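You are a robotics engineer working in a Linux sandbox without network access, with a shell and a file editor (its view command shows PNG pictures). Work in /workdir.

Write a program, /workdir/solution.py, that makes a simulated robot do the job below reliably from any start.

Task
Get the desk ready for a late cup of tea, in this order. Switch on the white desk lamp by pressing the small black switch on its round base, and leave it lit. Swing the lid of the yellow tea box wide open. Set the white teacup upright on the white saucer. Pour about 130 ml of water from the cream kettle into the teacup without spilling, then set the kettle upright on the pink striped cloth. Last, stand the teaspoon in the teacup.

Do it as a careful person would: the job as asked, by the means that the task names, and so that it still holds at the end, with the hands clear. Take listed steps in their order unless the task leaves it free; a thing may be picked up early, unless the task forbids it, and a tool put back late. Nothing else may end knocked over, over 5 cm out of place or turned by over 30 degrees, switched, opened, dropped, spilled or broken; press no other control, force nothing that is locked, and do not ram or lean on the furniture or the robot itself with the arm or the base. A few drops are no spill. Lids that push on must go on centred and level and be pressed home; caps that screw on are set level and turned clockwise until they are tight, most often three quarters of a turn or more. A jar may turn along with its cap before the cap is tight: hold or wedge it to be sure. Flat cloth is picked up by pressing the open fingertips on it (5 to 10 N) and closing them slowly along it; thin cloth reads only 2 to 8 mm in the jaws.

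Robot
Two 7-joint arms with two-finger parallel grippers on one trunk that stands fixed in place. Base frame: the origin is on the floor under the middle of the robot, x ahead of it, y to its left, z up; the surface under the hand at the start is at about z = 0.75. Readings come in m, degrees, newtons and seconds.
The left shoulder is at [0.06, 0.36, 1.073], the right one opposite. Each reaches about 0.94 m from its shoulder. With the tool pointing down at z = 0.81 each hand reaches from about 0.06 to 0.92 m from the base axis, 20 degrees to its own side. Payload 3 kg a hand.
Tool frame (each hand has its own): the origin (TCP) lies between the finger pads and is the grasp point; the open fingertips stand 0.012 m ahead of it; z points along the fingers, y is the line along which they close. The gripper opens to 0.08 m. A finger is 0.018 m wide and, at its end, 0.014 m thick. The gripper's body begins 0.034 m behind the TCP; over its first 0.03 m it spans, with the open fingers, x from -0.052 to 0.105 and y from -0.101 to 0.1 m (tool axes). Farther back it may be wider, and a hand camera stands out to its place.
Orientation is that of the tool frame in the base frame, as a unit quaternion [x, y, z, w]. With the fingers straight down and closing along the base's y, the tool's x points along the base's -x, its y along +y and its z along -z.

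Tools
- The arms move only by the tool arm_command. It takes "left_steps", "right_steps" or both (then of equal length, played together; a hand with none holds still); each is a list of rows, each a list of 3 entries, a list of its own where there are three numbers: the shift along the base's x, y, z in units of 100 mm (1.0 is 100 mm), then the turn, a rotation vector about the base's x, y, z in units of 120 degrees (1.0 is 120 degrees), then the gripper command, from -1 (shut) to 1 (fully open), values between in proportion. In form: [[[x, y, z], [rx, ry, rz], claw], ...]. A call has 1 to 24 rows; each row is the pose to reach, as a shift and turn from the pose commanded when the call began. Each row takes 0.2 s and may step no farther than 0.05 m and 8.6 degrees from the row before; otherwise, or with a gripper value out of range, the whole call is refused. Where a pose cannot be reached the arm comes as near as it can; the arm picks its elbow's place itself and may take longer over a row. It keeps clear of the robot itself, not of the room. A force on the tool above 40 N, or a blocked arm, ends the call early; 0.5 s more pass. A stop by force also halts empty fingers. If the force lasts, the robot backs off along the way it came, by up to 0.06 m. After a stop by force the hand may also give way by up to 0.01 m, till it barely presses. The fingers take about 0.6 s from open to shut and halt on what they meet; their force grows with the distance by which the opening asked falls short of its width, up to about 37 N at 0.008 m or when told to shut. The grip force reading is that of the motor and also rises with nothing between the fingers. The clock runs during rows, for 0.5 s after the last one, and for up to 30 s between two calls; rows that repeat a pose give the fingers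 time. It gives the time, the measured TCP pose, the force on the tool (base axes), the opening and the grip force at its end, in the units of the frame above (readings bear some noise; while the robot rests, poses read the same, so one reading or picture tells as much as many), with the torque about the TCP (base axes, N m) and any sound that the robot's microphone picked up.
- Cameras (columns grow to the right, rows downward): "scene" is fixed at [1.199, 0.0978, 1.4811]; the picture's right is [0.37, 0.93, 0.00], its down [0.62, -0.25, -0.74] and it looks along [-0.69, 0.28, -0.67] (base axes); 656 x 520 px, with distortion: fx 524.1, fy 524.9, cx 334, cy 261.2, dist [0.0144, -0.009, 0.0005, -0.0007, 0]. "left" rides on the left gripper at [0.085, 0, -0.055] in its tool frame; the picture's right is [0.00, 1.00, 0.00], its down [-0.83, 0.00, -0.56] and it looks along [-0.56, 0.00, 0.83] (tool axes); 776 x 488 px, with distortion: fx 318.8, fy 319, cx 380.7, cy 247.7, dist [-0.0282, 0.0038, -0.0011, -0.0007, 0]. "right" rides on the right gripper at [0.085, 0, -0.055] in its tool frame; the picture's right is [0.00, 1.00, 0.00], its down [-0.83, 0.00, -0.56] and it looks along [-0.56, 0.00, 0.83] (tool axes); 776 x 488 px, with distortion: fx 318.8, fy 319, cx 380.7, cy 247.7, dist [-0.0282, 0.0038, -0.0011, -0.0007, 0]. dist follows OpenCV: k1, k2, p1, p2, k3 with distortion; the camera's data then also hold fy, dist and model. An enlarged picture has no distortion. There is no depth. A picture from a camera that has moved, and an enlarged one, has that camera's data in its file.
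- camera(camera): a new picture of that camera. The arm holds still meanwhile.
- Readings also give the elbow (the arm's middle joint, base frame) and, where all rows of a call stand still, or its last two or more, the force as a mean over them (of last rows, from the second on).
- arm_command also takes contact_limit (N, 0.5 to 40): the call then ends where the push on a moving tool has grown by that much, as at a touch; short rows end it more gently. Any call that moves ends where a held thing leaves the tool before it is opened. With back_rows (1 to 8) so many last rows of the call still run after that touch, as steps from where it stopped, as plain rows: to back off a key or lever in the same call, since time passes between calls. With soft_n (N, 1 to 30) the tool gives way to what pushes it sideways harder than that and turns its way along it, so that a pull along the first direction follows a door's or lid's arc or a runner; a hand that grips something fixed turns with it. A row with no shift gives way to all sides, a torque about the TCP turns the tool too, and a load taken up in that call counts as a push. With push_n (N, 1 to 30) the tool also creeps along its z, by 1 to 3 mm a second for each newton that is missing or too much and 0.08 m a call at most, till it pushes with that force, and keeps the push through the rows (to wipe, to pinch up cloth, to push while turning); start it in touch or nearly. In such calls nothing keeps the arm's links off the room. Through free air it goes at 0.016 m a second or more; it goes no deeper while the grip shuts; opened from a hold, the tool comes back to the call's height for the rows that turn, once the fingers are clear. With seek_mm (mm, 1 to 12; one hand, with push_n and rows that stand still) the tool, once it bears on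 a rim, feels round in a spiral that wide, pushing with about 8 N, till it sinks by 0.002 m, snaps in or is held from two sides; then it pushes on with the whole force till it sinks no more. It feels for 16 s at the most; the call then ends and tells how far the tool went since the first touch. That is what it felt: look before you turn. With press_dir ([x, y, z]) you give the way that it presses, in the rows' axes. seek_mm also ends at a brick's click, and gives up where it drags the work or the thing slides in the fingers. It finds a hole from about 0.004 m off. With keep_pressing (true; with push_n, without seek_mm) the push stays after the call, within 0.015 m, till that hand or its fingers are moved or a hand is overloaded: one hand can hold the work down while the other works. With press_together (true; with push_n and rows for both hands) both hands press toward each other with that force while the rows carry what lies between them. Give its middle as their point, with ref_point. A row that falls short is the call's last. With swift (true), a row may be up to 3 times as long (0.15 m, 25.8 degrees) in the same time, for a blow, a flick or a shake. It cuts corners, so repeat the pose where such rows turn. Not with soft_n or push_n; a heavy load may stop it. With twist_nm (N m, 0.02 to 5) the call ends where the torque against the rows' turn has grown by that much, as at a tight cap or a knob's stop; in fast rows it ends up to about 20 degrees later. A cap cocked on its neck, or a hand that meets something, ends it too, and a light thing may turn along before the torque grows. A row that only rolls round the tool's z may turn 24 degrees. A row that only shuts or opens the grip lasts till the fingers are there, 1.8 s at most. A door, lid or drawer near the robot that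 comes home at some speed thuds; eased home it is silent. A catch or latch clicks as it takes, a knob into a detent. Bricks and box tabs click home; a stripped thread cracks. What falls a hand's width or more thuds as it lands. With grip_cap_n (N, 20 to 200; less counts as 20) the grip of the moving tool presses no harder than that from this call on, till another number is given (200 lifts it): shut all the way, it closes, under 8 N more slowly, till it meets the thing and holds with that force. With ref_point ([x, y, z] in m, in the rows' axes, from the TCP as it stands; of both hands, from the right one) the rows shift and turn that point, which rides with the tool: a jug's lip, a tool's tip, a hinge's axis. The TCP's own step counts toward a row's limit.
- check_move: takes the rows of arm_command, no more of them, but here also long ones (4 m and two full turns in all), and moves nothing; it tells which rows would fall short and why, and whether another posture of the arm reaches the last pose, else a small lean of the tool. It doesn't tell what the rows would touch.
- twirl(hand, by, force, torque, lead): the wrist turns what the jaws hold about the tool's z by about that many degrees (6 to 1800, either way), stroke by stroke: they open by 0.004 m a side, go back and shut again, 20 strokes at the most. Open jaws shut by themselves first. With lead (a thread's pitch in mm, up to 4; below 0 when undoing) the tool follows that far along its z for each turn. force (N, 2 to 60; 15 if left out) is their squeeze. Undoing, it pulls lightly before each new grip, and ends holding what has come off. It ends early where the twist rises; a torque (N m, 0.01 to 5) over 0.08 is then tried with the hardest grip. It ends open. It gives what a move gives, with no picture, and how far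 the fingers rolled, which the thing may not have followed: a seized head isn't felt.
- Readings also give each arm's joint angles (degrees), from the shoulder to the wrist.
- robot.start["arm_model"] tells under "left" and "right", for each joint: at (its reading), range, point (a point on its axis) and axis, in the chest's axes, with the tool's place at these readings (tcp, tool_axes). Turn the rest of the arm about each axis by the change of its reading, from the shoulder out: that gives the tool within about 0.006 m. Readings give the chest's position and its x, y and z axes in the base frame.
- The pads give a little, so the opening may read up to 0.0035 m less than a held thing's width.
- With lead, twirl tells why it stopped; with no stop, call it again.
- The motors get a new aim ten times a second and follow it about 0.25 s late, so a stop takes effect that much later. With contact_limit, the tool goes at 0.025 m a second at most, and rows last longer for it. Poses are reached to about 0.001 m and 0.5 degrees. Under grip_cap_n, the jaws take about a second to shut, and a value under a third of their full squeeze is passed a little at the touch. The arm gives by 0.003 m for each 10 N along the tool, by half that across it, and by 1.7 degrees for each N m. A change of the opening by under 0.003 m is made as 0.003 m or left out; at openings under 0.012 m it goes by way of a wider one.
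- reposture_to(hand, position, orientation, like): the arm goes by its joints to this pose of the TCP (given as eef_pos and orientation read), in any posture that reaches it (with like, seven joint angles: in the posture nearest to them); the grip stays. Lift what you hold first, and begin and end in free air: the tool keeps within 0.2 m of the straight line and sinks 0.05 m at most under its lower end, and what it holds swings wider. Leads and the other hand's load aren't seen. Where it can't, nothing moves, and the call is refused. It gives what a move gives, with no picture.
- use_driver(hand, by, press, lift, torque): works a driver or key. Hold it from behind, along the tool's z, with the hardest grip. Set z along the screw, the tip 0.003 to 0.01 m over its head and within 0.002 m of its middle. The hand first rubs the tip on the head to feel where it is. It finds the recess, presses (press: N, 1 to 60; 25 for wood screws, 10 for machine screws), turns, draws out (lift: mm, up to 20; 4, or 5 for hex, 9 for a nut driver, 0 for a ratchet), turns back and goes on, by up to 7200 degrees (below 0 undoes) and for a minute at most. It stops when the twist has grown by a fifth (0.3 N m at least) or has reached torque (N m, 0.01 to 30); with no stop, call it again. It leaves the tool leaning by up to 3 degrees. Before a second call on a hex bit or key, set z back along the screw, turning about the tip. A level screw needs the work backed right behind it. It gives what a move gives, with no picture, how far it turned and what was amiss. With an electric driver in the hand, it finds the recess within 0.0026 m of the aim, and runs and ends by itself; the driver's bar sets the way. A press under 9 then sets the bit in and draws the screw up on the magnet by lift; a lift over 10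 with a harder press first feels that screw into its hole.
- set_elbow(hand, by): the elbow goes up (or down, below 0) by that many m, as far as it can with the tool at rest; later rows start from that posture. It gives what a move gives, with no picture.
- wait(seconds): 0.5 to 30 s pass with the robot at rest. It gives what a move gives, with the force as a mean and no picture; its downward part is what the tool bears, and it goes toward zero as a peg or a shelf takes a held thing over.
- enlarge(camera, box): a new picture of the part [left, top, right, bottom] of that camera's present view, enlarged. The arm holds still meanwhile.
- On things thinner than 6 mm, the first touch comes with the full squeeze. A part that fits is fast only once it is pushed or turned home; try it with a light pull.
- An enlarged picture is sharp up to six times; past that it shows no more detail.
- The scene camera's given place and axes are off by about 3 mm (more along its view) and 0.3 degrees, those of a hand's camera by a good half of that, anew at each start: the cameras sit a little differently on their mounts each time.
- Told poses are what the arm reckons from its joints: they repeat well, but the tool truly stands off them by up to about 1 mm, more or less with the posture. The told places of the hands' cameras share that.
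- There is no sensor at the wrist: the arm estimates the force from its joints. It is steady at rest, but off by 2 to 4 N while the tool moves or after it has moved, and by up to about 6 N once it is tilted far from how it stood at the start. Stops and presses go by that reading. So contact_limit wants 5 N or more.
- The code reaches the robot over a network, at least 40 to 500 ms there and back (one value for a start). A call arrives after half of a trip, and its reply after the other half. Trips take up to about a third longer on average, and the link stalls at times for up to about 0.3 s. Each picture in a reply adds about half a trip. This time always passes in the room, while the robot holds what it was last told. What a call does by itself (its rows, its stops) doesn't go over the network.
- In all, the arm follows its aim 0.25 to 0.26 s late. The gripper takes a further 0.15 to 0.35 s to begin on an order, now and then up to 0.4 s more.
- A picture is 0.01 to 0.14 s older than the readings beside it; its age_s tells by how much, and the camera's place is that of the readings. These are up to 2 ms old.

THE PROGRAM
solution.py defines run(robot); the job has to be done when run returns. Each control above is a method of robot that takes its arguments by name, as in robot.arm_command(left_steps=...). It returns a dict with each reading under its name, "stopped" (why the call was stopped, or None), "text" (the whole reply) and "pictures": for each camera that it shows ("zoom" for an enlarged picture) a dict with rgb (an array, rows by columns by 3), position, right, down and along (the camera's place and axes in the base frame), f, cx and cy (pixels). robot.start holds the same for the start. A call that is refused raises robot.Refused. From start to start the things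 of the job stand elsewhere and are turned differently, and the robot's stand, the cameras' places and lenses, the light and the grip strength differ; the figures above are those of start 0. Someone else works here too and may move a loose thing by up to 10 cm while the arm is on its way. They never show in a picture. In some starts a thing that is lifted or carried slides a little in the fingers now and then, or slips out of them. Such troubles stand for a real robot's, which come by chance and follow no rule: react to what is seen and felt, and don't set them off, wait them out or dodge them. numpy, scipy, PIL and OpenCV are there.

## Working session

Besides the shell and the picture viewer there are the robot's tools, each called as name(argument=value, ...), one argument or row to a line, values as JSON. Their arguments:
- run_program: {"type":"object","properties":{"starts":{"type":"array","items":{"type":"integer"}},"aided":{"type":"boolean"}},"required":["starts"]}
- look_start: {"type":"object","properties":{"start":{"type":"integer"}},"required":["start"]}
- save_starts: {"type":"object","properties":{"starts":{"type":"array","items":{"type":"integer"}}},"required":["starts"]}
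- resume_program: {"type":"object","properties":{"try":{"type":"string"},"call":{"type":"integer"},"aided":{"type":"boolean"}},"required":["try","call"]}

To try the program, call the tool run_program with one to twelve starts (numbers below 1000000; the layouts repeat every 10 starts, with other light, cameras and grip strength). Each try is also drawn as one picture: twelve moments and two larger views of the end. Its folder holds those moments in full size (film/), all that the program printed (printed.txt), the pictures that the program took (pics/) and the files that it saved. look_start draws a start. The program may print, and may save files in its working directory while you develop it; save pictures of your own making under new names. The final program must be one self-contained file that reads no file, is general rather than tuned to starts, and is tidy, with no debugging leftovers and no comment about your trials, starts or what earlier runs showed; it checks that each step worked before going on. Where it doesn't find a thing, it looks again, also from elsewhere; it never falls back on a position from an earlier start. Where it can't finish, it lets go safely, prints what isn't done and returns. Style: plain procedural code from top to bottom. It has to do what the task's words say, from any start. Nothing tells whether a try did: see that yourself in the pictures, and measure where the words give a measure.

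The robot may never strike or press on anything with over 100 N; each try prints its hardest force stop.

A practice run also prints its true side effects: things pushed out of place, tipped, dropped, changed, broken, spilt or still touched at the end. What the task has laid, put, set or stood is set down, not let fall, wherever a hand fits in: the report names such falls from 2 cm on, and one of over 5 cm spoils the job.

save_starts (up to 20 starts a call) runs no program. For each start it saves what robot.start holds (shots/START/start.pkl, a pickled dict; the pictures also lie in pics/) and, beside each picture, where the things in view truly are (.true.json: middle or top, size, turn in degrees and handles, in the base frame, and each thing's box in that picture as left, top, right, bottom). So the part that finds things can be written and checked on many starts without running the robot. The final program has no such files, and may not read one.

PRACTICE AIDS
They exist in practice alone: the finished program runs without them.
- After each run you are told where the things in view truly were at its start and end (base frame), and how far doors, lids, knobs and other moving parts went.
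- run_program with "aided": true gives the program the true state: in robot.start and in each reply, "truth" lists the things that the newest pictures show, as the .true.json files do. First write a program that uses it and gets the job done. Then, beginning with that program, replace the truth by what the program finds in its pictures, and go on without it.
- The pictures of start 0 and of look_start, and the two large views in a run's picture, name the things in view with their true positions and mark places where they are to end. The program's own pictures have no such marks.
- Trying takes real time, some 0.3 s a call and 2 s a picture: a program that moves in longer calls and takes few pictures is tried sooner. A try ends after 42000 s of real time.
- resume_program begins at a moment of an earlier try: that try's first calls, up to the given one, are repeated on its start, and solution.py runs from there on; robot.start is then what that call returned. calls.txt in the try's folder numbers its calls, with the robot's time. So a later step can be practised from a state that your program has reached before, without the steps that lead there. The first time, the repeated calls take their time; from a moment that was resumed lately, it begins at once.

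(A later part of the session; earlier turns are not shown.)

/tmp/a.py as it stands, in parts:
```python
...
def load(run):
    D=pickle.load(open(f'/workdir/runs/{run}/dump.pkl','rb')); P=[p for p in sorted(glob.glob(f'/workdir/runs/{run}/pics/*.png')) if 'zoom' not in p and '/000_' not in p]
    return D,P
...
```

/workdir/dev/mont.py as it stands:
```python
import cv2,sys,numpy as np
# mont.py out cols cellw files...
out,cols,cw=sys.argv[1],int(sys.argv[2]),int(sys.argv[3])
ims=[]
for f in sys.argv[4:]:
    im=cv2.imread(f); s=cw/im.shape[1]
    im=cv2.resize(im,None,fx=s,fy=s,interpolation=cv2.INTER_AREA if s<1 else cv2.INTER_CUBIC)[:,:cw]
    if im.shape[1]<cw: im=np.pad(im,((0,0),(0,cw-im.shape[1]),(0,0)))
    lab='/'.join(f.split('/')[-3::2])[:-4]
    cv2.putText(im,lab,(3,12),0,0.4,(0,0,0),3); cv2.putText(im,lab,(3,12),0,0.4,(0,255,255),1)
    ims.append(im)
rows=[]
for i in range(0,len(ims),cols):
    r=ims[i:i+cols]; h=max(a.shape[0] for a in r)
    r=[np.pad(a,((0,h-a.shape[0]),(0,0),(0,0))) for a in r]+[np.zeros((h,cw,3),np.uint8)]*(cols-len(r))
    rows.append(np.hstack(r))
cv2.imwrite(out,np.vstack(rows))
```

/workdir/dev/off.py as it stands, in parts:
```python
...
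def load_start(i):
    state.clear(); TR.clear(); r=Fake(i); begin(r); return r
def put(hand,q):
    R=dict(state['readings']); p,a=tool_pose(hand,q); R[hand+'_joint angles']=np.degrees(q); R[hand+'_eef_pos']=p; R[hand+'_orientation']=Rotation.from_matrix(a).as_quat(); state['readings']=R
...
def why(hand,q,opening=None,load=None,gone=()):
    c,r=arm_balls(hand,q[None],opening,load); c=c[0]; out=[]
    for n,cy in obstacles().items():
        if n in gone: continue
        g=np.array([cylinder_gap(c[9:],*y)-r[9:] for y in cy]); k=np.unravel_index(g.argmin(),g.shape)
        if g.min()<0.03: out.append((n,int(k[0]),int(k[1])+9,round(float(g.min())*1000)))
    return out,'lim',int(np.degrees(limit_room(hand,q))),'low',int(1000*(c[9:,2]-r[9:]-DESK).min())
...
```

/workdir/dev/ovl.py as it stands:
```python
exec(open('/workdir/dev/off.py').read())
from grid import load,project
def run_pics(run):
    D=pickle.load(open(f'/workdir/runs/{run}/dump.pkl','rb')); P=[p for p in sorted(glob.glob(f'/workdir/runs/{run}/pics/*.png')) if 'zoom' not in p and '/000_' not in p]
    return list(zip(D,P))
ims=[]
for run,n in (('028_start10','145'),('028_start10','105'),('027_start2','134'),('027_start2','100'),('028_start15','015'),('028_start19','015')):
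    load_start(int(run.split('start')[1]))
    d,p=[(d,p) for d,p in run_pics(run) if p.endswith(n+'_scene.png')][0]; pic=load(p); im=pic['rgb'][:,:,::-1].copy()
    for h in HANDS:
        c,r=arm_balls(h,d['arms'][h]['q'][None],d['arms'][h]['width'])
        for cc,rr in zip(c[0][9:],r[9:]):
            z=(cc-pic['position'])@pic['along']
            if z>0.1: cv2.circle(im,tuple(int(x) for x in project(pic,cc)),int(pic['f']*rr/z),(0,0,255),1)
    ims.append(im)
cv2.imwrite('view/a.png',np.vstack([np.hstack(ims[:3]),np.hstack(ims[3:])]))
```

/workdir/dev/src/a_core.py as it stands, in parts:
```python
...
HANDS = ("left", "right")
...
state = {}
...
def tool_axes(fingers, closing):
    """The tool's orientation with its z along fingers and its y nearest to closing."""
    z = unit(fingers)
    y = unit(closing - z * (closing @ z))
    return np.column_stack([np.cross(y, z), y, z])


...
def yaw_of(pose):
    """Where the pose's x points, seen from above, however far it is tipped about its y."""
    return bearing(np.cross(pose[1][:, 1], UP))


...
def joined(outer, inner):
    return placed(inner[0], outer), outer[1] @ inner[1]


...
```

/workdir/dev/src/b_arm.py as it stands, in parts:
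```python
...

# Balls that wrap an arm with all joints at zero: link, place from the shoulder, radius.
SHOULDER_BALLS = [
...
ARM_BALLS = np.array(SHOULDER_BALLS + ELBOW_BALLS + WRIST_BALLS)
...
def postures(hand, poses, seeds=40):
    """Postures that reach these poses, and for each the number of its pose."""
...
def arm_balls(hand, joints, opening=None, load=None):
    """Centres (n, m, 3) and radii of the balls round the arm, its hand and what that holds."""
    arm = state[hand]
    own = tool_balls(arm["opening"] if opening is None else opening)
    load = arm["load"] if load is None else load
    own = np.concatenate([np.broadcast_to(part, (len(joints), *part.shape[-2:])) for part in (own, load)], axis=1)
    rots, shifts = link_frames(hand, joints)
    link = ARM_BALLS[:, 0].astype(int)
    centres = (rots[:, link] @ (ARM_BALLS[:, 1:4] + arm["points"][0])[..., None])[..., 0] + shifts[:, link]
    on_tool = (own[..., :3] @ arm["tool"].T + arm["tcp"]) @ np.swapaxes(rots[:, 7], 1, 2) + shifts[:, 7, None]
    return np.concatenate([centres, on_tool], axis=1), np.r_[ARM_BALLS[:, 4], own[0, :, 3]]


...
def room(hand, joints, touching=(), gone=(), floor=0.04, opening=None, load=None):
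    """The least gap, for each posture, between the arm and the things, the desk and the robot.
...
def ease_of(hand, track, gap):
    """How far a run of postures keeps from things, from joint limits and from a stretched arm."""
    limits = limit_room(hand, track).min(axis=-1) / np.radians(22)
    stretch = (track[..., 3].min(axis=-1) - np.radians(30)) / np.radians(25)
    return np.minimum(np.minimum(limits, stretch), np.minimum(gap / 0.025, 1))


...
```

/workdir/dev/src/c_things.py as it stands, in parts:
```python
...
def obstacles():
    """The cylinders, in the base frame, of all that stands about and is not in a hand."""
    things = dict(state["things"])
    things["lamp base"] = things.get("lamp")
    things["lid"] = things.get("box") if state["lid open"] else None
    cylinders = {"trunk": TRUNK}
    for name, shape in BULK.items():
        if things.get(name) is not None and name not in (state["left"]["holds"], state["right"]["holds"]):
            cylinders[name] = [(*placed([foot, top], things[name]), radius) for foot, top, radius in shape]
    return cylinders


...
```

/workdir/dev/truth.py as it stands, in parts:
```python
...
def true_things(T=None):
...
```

View /workdir/view/a.png

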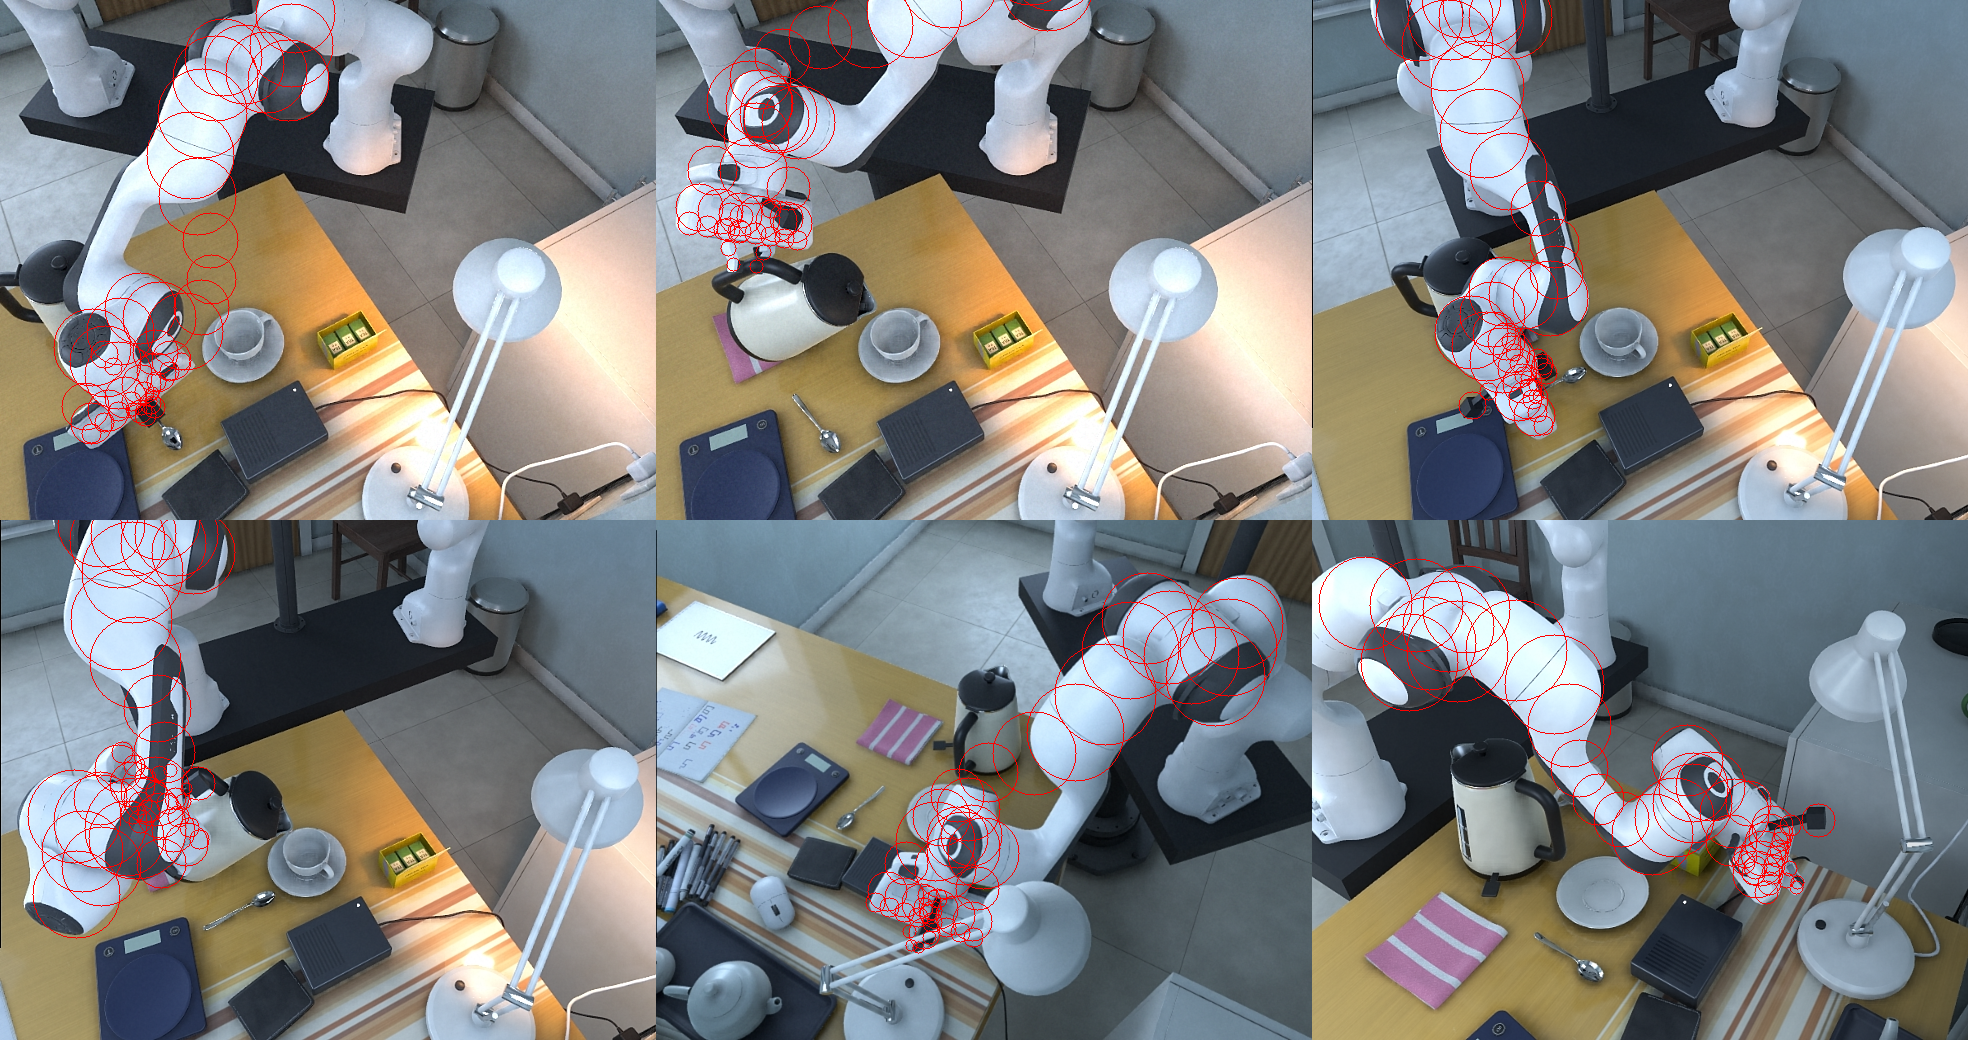

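```bash
cd /workdir
python3 - <<'E'
import re
p='/workdir/dev/src/b_arm.py'; s=open(p).read()
s=s.replace("# Balls that wrap an arm with all joints at zero: link, place from the shoulder, radius.","# Balls that wrap the right arm with all joints at zero: link, place from the shoulder, radius.\n# The left arm is its mirror image.")
s=s.replace("""    centres = (rots[:, link] @ (ARM_BALLS[:, 1:4] + arm["points"][0])[..., None])[..., 0] + shifts[:, link]
""","""    at_zero = ARM_BALLS[:, 1:4] * [1, -1 if hand == "left" else 1, 1] + arm["points"][0]
    centres = (rots[:, link] @ at_zero[..., None])[..., 0] + shifts[:, link]
""")
open(p,'w').write(s)
E
python3 dev/ovl.py
cat > /tmp/b.py <<'E'
exec(open('/workdir/dev/off.py').read())
travel=fake_travel
for run in ('028_start19','028_start14','028_start11','028_start13'):
    load_start(int(run.split('start')[1]))
    D=pickle.load(open(f'/workdir/runs/{run}/dump.pkl','rb'))
    sp=state['things']['spoon']
    state['things'].update(true_things(D[-1]['truth'])); state['things']['spoon']=sp; state['lid open']=True
    for h in HANDS: put(h,D[-1]['arms'][h]['q'])
    print(run,sp[0],np.degrees(yaw_of(sp)),state['things']['kettle'][0])
    for side in (1,-1):
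      for lean in (-30,-15,0,12,22,35,45):
        l=np.radians(lean)
        axes = tool_axes([side * np.sin(l), 0, -np.cos(l)], np.array([0, side, 0.0]))
        g=(np.array([-0.024, 0, 0.001 + 0.009 * abs(np.sin(l))]) - 0.012 * axes[:, 2], axes)
        aim=joined(sp,g); q,_=postures('right',[aim],200)
        if not len(q): print(side,lean,'no ik'); continue
        gap=room('right',q,touching=('spoon',),floor=None,opening=0.024); e=ease_of('right',q[:,None],gap); k=e.argmax()
        print('  ',side,lean,'ease %.2f gap %.3f'%(e[k],gap[k]),np.degrees(q[k]).round(),why('right',q[k],0.024))
E
python3 /tmp/b.py
```

```text
028_start19 [ 0.59  -0.411  0.75 ] -5.0 [ 0.412 -0.502  0.752]
   1 -30 ease -0.50 gap -0.012 [-67.  92.  80. 102. -75. 104.  41.] ([('kettle', 3, 18, 6), ('cup', 0, 42, -12), ('saucer', 0, 54, 8)], 'lim', 6, 'low', 3)
   1 -15 ease -0.86 gap -0.022 [ 103.  -92. -100.  115.  -86.   92.   44.] ([('kettle', 5, 19, -6), ('cup', 0, 42, -22), ('saucer', 0, 54, 7)], 'lim', 6, 'low', 2)
   1 0 ease -1.04 gap -0.026 [ 73.  92. -77. 126.  99.  81. -49.] ([('kettle', 0, 49, 17), ('cup', 0, 42, -26), ('saucer', 0, 54, 5)], 'lim', 6, 'low', 0)
   1 12 ease -1.02 gap -0.025 [-153.  -33.  157.  133.   69.   10.  -54.] ([('kettle', 0, 49, 9), ('cup', 0, 42, -25), ('saucer', 0, 54, 6)], 'lim', 6, 'low', 1)
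   1 22 ease -0.99 gap -0.025 [  -3.   35.    2.  117.  157.   -7. -154.] ([('kettle', 4, 27, -9), ('cup', 0, 42, -25), ('saucer', 0, 54, 6)], 'lim', 6, 'low', 2)
   1 35 ease -1.31 gap -0.033 [  27.   33.  -26.  129.  157.   15. -142.] ([('kettle', 1, 43, -33), ('cup', 0, 42, -18), ('saucer', 0, 54, 6)], 'lim', 6, 'low', -9)
   1 45 ease -1.90 gap -0.047 [-96. -83. 118. 141. 157.  49. -82.] ([('kettle', 1, 43, -47), ('cup', 0, 42, -13), ('saucer', 0, 54, 5)], 'lim', 6, 'low', -28)
   -1 -30 ease -0.93 gap -0.023 [-99. -82. 113. 139. 133.  54. 112.] ([('kettle', 1, 44, -23), ('cup', 0, 35, -21), ('saucer', 0, 52, 6)], 'lim', 6, 'low', 3)
   -1 -15 ease -1.03 gap -0.026 [  -4.   29.    3.  141.   25.   -6. -202.] ([('kettle', 4, 25, 1), ('cup', 0, 35, -26), ('saucer', 0, 52, 6)], 'lim', 6, 'low', 1)
   -1 0 ease -1.04 gap -0.026 [  19.   31.  -20.  132.   30.   21. -202.] ([('kettle', 4, 24, 14), ('cup', 0, 35, -26), ('saucer', 0, 52, 5)], 'lim', 6, 'low', 0)
   -1 12 ease -0.93 gap -0.023 [ 102.  -92. -101.  118.  -88.   90. -135.] ([('kettle', 5, 19, -6), ('cup', 0, 35, -23), ('saucer', 0, 52, 7)], 'lim', 6, 'low', 1)
   -1 22 ease -0.70 gap -0.018 [  33.   44.  -39.  114.   32.   58. -202.] ([('cup', 0, 35, -18), ('saucer', 0, 52, 7)], 'lim', 6, 'low', 2)
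   -1 35 ease -0.36 gap -0.009 [  33.   54.  -43.  101.   33.   78. -202.] ([('cup', 0, 35, -9), ('saucer', 0, 52, 8)], 'lim', 6, 'low', -9)
   -1 45 ease -0.95 gap -0.024 [ 123.  -92. -102.   86.  -65.  115. -143.] ([('kettle', 6, 15, -1), ('cup', 0, 35, -3), ('saucer', 0, 52, 8)], 'lim', 6, 'low', -28)
028_start14 [ 0.615 -0.468  0.75 ] 6.000000000000001 [ 0.411 -0.499  0.754]
   1 -30 ease 0.62 gap 0.015 [  7.  45. -18. 100.   6.  66. -19.] ([('cup', 1, 42, 15), ('saucer', 0, 42, 26)], 'lim', 54, 'low', 3)
   1 -15 ease 0.43 gap 0.011 [-135.  -62.  121.  111.   55.   62.  -49.] ([('kettle', 1, 49, 14), ('cup', 1, 42, 11), ('saucer', 0, 42, 27)], 'lim', 28, 'low', 1)
   1 0 ease -0.35 gap -0.009 [-157.  -38.  149.  124.   42.   29.  -46.] ([('kettle', 1, 49, -9), ('cup', 1, 42, 11), ('saucer', 0, 42, 26)], 'lim', 6, 'low', 0)
   1 12 ease -1.10 gap -0.028 [-157.  -37.  152.  127.   69.   19.  -71.] ([('kettle', 0, 49, -28), ('cup', 1, 42, 14), ('saucer', 0, 42, 27)], 'lim', 6, 'low', 1)
   1 22 ease -1.42 gap -0.035 [-157.  -37.  152.  126.   99.   18.  -99.] ([('kettle', 0, 49, -35), ('cup', 1, 42, 19), ('saucer', 0, 42, 26)], 'lim', 6, 'low', 2)
   1 35 ease -2.14 gap -0.053 [-109.  -92.  110.  137.  142.   71.  -83.] ([('kettle', 3, 27, -53), ('cup', 1, 42, 27), ('saucer', 0, 42, 24)], 'lim', 6, 'low', -9)
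   1 45 ease -2.90 gap -0.072 [ -85.   66.   56.  126. -157.   20.   87.] ([('kettle', 3, 26, -72), ('saucer', 0, 42, 22)], 'lim', 6, 'low', -28)
   -1 -30 ease -1.53 gap -0.038 [-109.  -92.  109.  135.  135.   71.  100.] ([('kettle', 3, 27, -38), ('cup', 1, 35, 24), ('saucer', 0, 35, 25)], 'lim', 6, 'low', 3)
   -1 -15 ease 0.48 gap 0.012 [-121.  -70.  113.  127.  104.   55.  102.] ([('kettle', 3, 27, 12), ('cup', 1, 35, 16), ('saucer', 0, 35, 27)], 'lim', 16, 'low', 1)
   -1 0 ease -0.50 gap -0.013 [  -7.   32.   -4.  126.    6.   22. -202.] ([('kettle', 3, 24, -13), ('cup', 1, 35, 11), ('saucer', 0, 35, 26)], 'lim', 6, 'low', 0)
   -1 12 ease 0.41 gap 0.010 [ 122.  -50. -132.  114.  -51.   55. -164.] ([('kettle', 3, 22, 20), ('cup', 1, 35, 10), ('saucer', 0, 35, 27)], 'lim', 31, 'low', 1)
   -1 22 ease 0.50 gap 0.012 [ 122.  -59. -126.  105.  -54.   73. -163.] ([('cup', 1, 35, 12), ('saucer', 0, 35, 27)], 'lim', 38, 'low', 2)
   -1 35 ease -0.17 gap -0.004 [ 118.  -92. -100.   89.  -79.  113. -157.] ([('kettle', 3, 18, 10), ('cup', 1, 35, 18), ('saucer', 0, 35, 25)], 'lim', 6, 'low', -9)
   -1 45 ease -0.95 gap -0.024 [ 126.  -92. -101.   77.  -75.  121. -160.] ([('kettle', 3, 15, 7), ('cup', 1, 35, 23), ('saucer', 0, 35, 23)], 'lim', 6, 'low', -28)
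028_start11 [ 0.616 -0.496  0.75 ] -8.0 [ 0.412 -0.548  0.753]
   1 -30 ease 0.93 gap 0.023 [ 32.  65. -55.  95.  44.  81. -32.] ([('saucer', 0, 42, 23)], 'lim', 34, 'low', 3)
   1 -15 ease 0.60 gap 0.015 [-22.  37.   8. 113.  -9.  46.   1.] ([('cup', 1, 34, 15), ('saucer', 0, 42, 23)], 'lim', 61, 'low', 1)
   1 0 ease -0.05 gap -0.001 [ 59.  92. -78. 119.  98.  80. -52.] ([('kettle', 0, 49, 11), ('cup', 1, 34, -1), ('saucer', 0, 42, 22)], 'lim', 6, 'low', 0)
   1 12 ease -0.38 gap -0.010 [-116.  -92.  104.  126.  111.   73.  -57.] ([('kettle', 0, 49, -1), ('cup', 1, 34, -10), ('saucer', 0, 42, 23)], 'lim', 6, 'low', 1)
   1 22 ease -0.72 gap -0.018 [ -21.   40.   11.  108.  157.  -12. -164.] ([('kettle', 0, 49, -6), ('cup', 1, 42, -18), ('saucer', 0, 42, 21)], 'lim', 6, 'low', 2)
   1 35 ease -1.27 gap -0.032 [-151.  -40.  144.  126.  139.   21. -121.] ([('kettle', 3, 26, -32), ('cup', 1, 42, -24), ('saucer', 0, 42, 16)], 'lim', 12, 'low', -9)
   1 45 ease -1.51 gap -0.038 [  56.   63.  -58.  133.  152.   44. -107.] ([('kettle', 2, 27, -38), ('cup', 1, 42, -20), ('saucer', 0, 42, 11)], 'lim', 11, 'low', -28)
   -1 -30 ease -0.92 gap -0.023 [-14.  35.   3. 116. 157.   1.  19.] ([('kettle', 3, 26, -19), ('cup', 1, 35, -23), ('saucer', 0, 35, 19)], 'lim', 6, 'low', 3)
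   -1 -15 ease -0.47 gap -0.012 [ -14.   32.    3.  134.   18.   -1. -202.] ([('kettle', 3, 24, -5), ('cup', 1, 35, -12), ('saucer', 0, 35, 22)], 'lim', 6, 'low', 1)
   -1 0 ease -0.05 gap -0.001 [   5.   34.  -16.  125.   23.   24. -202.] ([('kettle', 3, 24, 21), ('cup', 1, 29, -1), ('saucer', 0, 35, 22)], 'lim', 6, 'low', 0)
   -1 12 ease 0.47 gap 0.012 [ 128.  -45. -141.  114.  -39.   49. -160.] ([('kettle', 3, 24, 29), ('cup', 1, 29, 12), ('saucer', 0, 35, 23)], 'lim', 22, 'low', 1)
   -1 22 ease 0.81 gap 0.020 [ -31.   42.   19.  106.  -17.   58. -174.] ([('cup', 1, 29, 23), ('saucer', 0, 35, 23)], 'lim', 35, 'low', 2)
   -1 35 ease -0.17 gap -0.004 [ 115.  -92. -100.   86.  -74.  110. -149.] ([('kettle', 5, 18, 1), ('saucer', 0, 35, 23)], 'lim', 6, 'low', -9)
   -1 45 ease -0.95 gap -0.024 [ -56.   92.   78.   73.  -69.  119. -152.] ([('kettle', 3, 15, -2), ('saucer', 0, 35, 23)], 'lim', 6, 'low', -28)
028_start13 [ 0.618 -0.494  0.75 ] 31.999999999999993 [ 0.46  -0.554  0.753]
   1 -30 ease 0.26 gap 0.006 [-128.  -92.  103.   99.   64.   84.  -75.] ([('kettle', 1, 49, 6), ('cup', 0, 34, 8), ('saucer', 0, 42, 21)], 'lim', 6, 'low', 3)
   1 -15 ease -0.77 gap -0.019 [-157.  -44.  145.  114.   22.   42.  -57.] ([('kettle', 1, 49, -19), ('cup', 0, 34, 26), ('saucer', 0, 42, 30)], 'lim', 6, 'low', 1)
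   1 0 ease -1.56 gap -0.039 [ -1.  34. -12. 123.  17.  24. -59.] ([('kettle', 1, 49, -39)], 'lim', 50, 'low', 0)
   1 12 ease -1.20 gap -0.030 [-123.  -92.  102.  122.  110.   83. -100.] ([('kettle', 0, 49, -30)], 'lim', 6, 'low', 1)
   1 22 ease -2.23 gap -0.056 [  26.   43.  -41.  124.   90.   39. -117.] ([('kettle', 4, 27, -56)], 'lim', 50, 'low', 2)
   1 35 ease -2.45 gap -0.061 [ -68.   49.   49.  132.   33.   -5. -101.] ([('kettle', 3, 27, -61)], 'lim', 28, 'low', -9)
   1 45 ease -2.59 gap -0.065 [  77.  -92. -119.  125.  -98.   23.  -14.] ([('kettle', 2, 27, -65)], 'lim', 6, 'low', -28)
   -1 -30 ease -2.65 gap -0.066 [ -50.   51.   25.  100. -157.  -22.  -89.] ([('kettle', 3, 27, -66)], 'lim', 6, 'low', 3)
   -1 -15 ease -1.43 gap -0.036 [-157.  -41.  144.  123.   76.   32.   75.] ([('kettle', 4, 27, -36)], 'lim', 6, 'low', 1)
   -1 0 ease 0.34 gap 0.009 [ 52.  77. -70. 117.  86.  66.  87.] ([('kettle', 0, 45, 9)], 'lim', 22, 'low', 0)
   -1 12 ease 0.95 gap 0.024 [ 51.  76. -69. 111.  71.  67.  97.] ([('kettle', 0, 45, 24), ('cup', 0, 29, 29)], 'lim', 22, 'low', 1)
   -1 22 ease 0.70 gap 0.018 [ -51.   50.   43.  106.  -54.   66. -189.] ([('kettle', 4, 24, 26), ('cup', 0, 29, 18), ('saucer', 0, 35, 26)], 'lim', 20, 'low', 2)
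   -1 35 ease -0.17 gap -0.004 [-130.  -92.  103.   96.   59.   86.  107.] ([('cup', 0, 29, 3), ('saucer', 0, 35, 18)], 'lim', 6, 'low', -9)
   -1 45 ease -0.96 gap -0.024 [ -22.   53.   20.   89.  -40.   85. -196.] ([('cup', 0, 29, -5), ('saucer', 0, 35, 11)], 'lim', 12, 'low', -28)
```

```bash
cd /workdir; cut -c1-220 runs/022_start2/printed.txt | head -60; cat runs/022_start2/calls.txt | tail -45 | tr '\n' ';'; sed -n '/^def run/,$p' runs/022_start2/solution.py; cut -c1-200 runs/026*/printed.txt | head -50
```

```text
(60, 99.7, [-1.2, 3.3, -15.8], [0.04, 0.09, 0.22], []) kettle {'centre': [0.492, -0.433, 0.926], 'yaw': -126.0, 'tilt': 61} {}
(64, 102.7, [-1.6, 2.3, -16.1], [0.05, -0.03, 0.07], []) kettle {'centre': [0.495, -0.429, 0.924], 'yaw': -126.0, 'tilt': 65} {}
(67, 105.2, [-1.9, 2.1, -15.4], [0.07, -0.19, 0.07], []) kettle {'centre': [0.496, -0.426, 0.921], 'yaw': -128.0, 'tilt': 68} {}
(68, 107.0, [-1.6, 2.2, -16.1], [0.24, -0.1, -0.02], []) kettle {'centre': [0.496, -0.425, 0.921], 'yaw': -127.0, 'tilt': 69} {}
(69, 108.9, [-0.4, 1.5, -16.0], [0.21, -0.09, 0.09], []) kettle {'centre': [0.497, -0.424, 0.92], 'yaw': -127.0, 'tilt': 70} {}
(70, 110.7, [-3.0, 1.8, -15.7], [0.25, -0.01, -0.09], []) kettle {'centre': [0.498, -0.422, 0.92], 'yaw': -128.0, 'tilt': 71} {}
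(71, 112.6, [-1.2, 1.8, -15.8], [0.21, -0.09, 0.11], []) kettle {'centre': [0.5, -0.421, 0.918], 'yaw': -129.0, 'tilt': 72} {}
(71, 114.2, [-2.3, 2.4, -15.4], [0.19, 0.0, 0.05], []) kettle {'centre': [0.498, -0.421, 0.919], 'yaw': -127.0, 'tilt': 72} {}
(72, 116.3, [-2.1, 1.9, -15.4], [0.26, -0.04, 0.05], []) kettle {'centre': [0.5, -0.421, 0.917], 'yaw': -130.0, 'tilt': 73} {}
(72, 118.0, [-1.1, 1.0, -15.4], [0.33, 0.04, 0.11], []) kettle {'centre': [0.499, -0.419, 0.917], 'yaw': -128.0, 'tilt': 73} {}
(73, 119.8, [-1.4, 1.8, -15.9], [0.35, 0.09, -0.1], []) kettle {'centre': [0.5, -0.419, 0.92], 'yaw': -130.0, 'tilt': 74} {}
(73, 121.5, [-2.3, 2.9, -14.6], [0.27, -0.14, 0.04], []) kettle {'centre': [0.5, -0.419, 0.918], 'yaw': -129.0, 'tilt': 74} {}
 F [-1.22, 1.84, -15.2] T [-0.11, 0.21, 0.07] w 0.0227 gf 38.1 t 125.8
 kettle {'centre': [0.492, -0.433, 0.927], 'yaw': -125.0, 'tilt': 59} {}
53 93.2 s reposture_to;54 94.7 s arm_command;55 96.4 s wait;56 96.6 s camera;57 96.9 s camera;58 99.7 s arm_command;59 99.8 s enlarge;60 100.1 s enlarge;61 102.7 s arm_command;62 102.9 s enlarge;63 103.2 s enlarge;64 105.2 s arm_command;65 105.4 s enlarge;66 105.7 s enlarge;67 107.0 s arm_command;68 107.2 s enlarge;69 107.5 s enlarge;70 108.9 s arm_command;71 109.1 s enlarge;72 109.3 s enlarge;73 110.7 s arm_command;74 110.9 s enlarge;75 111.2 s enlarge;76 112.6 s arm_command;77 112.8 s enlarge;78 113.0 s enlarge;79 114.2 s arm_command;80 114.4 s enlarge;81 114.7 s enlarge;82 116.3 s arm_command;83 116.5 s enlarge;84 116.8 s enlarge;85 118.0 s arm_command;86 118.1 s enlarge;87 118.4 s enlarge;88 119.8 s arm_command;89 120.0 s enlarge;90 120.3 s enlarge;91 121.5 s arm_command;92 121.6 s enlarge;93 121.9 s enlarge;94 124.1 s arm_command;95 125.8 s wait;96 126.0 s enlarge;97 126.2 s enlarge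;def run(robot):
    begin(robot); h='right'; o='left'
    g=[g for g in kettle_grips() if g['tag']==(-1,0)][0]['grip']
    cup=np.array([0.5687,-0.290]); C=np.r_[cup,DESK+0.05]; y=np.radians(-120); state[h]['opening']=0
    sp=snap(); lp=snap(o)
    for t in (60,64,67,68,69,70,71,71,72,72,73,73):
        glide(h,joined(pour_pose(cup,y,np.radians(t),0.03),g),step=0.005,angle=0.01); r=state['readings']
        pz('scene',sp,C+UP*0.03,0.085); pz(o,lp,C,0.07); kt((t,r['clock'],r['right_force'],r['right_torque'],[l for l in r['text'].split('\n') if 'ound' in l]))
    glide(h,joined(pour_pose(cup,y,np.radians(58),0.03),g),step=0.01,angle=0.05); weigh(h)
    pz('scene',sp,C+UP*0.03,0.085); pz(o,lp,C,0.07); kt()
('ex', 50) F [-1.72, 2.14, -14.82] T [-0.23, 0.28, 0.12] w 0.0227 gf 38.0 t 100.0
   ref a F [-0.69, 3.61, -15.76] T [-0.35, 0.52, 0.3] w 0.0227 gf 38.2 t 103.7
   ref b F [-0.7, 3.61, -15.77] T [-0.33, 0.52, 0.31] w 0.0227 gf 38.6 t 105.4
   up    F [-1.37, 2.12, -15.29] T [-0.47, 0.39, -0.17] w 0.0227 gf 37.7 t 108.6
   down  F [-1.38, 2.34, -15.38] T [-0.53, 0.38, 0.13] w 0.0227 gf 37.9 t 111.7
22.83764123916626
('ex', 52) F [-1.69, 3.09, -16.04] T [-0.28, 0.33, 0.02] w 0.0227 gf 37.9 t 115.7
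   ref a F [-1.43, 2.31, -15.95] T [-0.25, 0.49, 0.23] w 0.0227 gf 38.0 t 119.7
   ref b F [-1.24, 2.36, -15.89] T [-0.26, 0.48, 0.24] w 0.0227 gf 38.4 t 121.3
   up    F [-1.35, 1.7, -16.0] T [-0.48, 0.38, -0.19] w 0.0227 gf 38.3 t 124.5
   down  F [-1.43, 2.45, -16.66] T [-0.29, 0.45, 0.07] w 0.0227 gf 38.4 t 127.7
46.57481598854065
('ex', 54) F [-2.49, 2.02, -15.3] T [-0.39, 0.24, 0.04] w 0.0227 gf 38.0 t 132.1
   ref a F [-0.92, 2.53, -15.93] T [-0.37, 0.5, 0.04] w 0.0227 gf 38.3 t 136.4
   ref b F [-0.92, 2.53, -15.92] T [-0.37, 0.5, 0.02] w 0.0227 gf 37.8 t 138.1
   up    F [-2.54, 2.06, -15.81] T [-0.46, 0.46, -0.15] w 0.0227 gf 38.0 t 141.3
   down  F [-1.22, 1.31, -15.3] T [-0.32, 0.3, 0.13] w 0.0227 gf 38.4 t 144.4
68.05046010017395
('ex', 47) F [-1.87, 1.98, -15.85] T [-0.34, 0.24, -0.04] w 0.0227 gf 38.3 t 147.6
   ref a F [-0.8, 3.24, -14.56] T [-0.51, 0.42, 0.16] w 0.0227 gf 37.9 t 150.8
   ref b F [-0.82, 3.24, -14.55] T [-0.51, 0.43, 0.17] w 0.0227 gf 38.1 t 152.5
   up    F [-2.24, 2.32, -15.57] T [-0.45, 0.48, -0.22] w 0.0227 gf 37.9 t 155.7
   down  F [-1.38, 2.32, -15.15] T [-0.36, 0.43, 0.23] w 0.0227 gf 38.1 t 158.8
85.3582034111023
('ex', 53) F [-1.84, 2.55, -16.11] T [-0.22, 0.32, 0.08] w 0.0227 gf 38.1 t 163.0
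   ref a F [-2.01, 2.21, -15.31] T [-0.38, 0.46, -0.03] w 0.0227 gf 37.8 t 167.2
   ref b F [-2.03, 2.21, -15.3] T [-0.36, 0.45, -0.02] w 0.0227 gf 37.8 t 168.9
   up    F [-1.53, 3.11, -15.03] T [-0.49, 0.29, 0.1] w 0.0227 gf 38.5 t 172.0
   down  F [-1.42, 1.58, -15.25] T [-0.41, 0.38, 0.15] w 0.0227 gf 38.0 t 175.2
105.98141384124756
('ex', 50) F [-1.75, 2.56, -16.41] T [-0.29, 0.29, 0.02] w 0.0227 gf 37.9 t 179.0
   ref a F [-1.89, 2.3, -14.76] T [-0.51, 0.38, 0.05] w 0.0227 gf 37.8 t 182.7
   ref b F [-1.9, 2.18, -14.7] T [-0.5, 0.38, 0.04] w 0.0227 gf 37.8 t 184.4
   up    F [-2.04, 2.15, -15.61] T [-0.36, 0.43, -0.17] w 0.0227 gf 38.1 t 187.6
   down  F [-1.48, 2.14, -15.33] T [-0.53, 0.41, 0.1] w 0.0227 gf 37.8 t 190.7
125.71378827095032
clock: 190.7
left_eef_pos: [0.5504, -0.1784, 0.9169]
left_orientation: [-0.103, 0.868, -0.461, -0.152]
left_force: [0.5, -0.5, 0.5]
left_mean force: [0.49, -0.53, 0.54]
left_torque: [0.18, 0.1, -0.09]
left_width: 0.0304
left_grasp_force: 0.1
left_joint angles: [48.3, 36.9, -10.2, 98.0, 87.5, 52.9, -8.8]
left_elbow: [0.24, 0.18, 1.2771]
right_eef_pos: [0.4692, -0.4686, 1.0229]
right_orientation: [-0.557, -0.562, 0.008, 0.611]
right_force: [-1.6, 2.2, -15.3]
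right_mean force: [-1.48, 2.14, -15.33]
```

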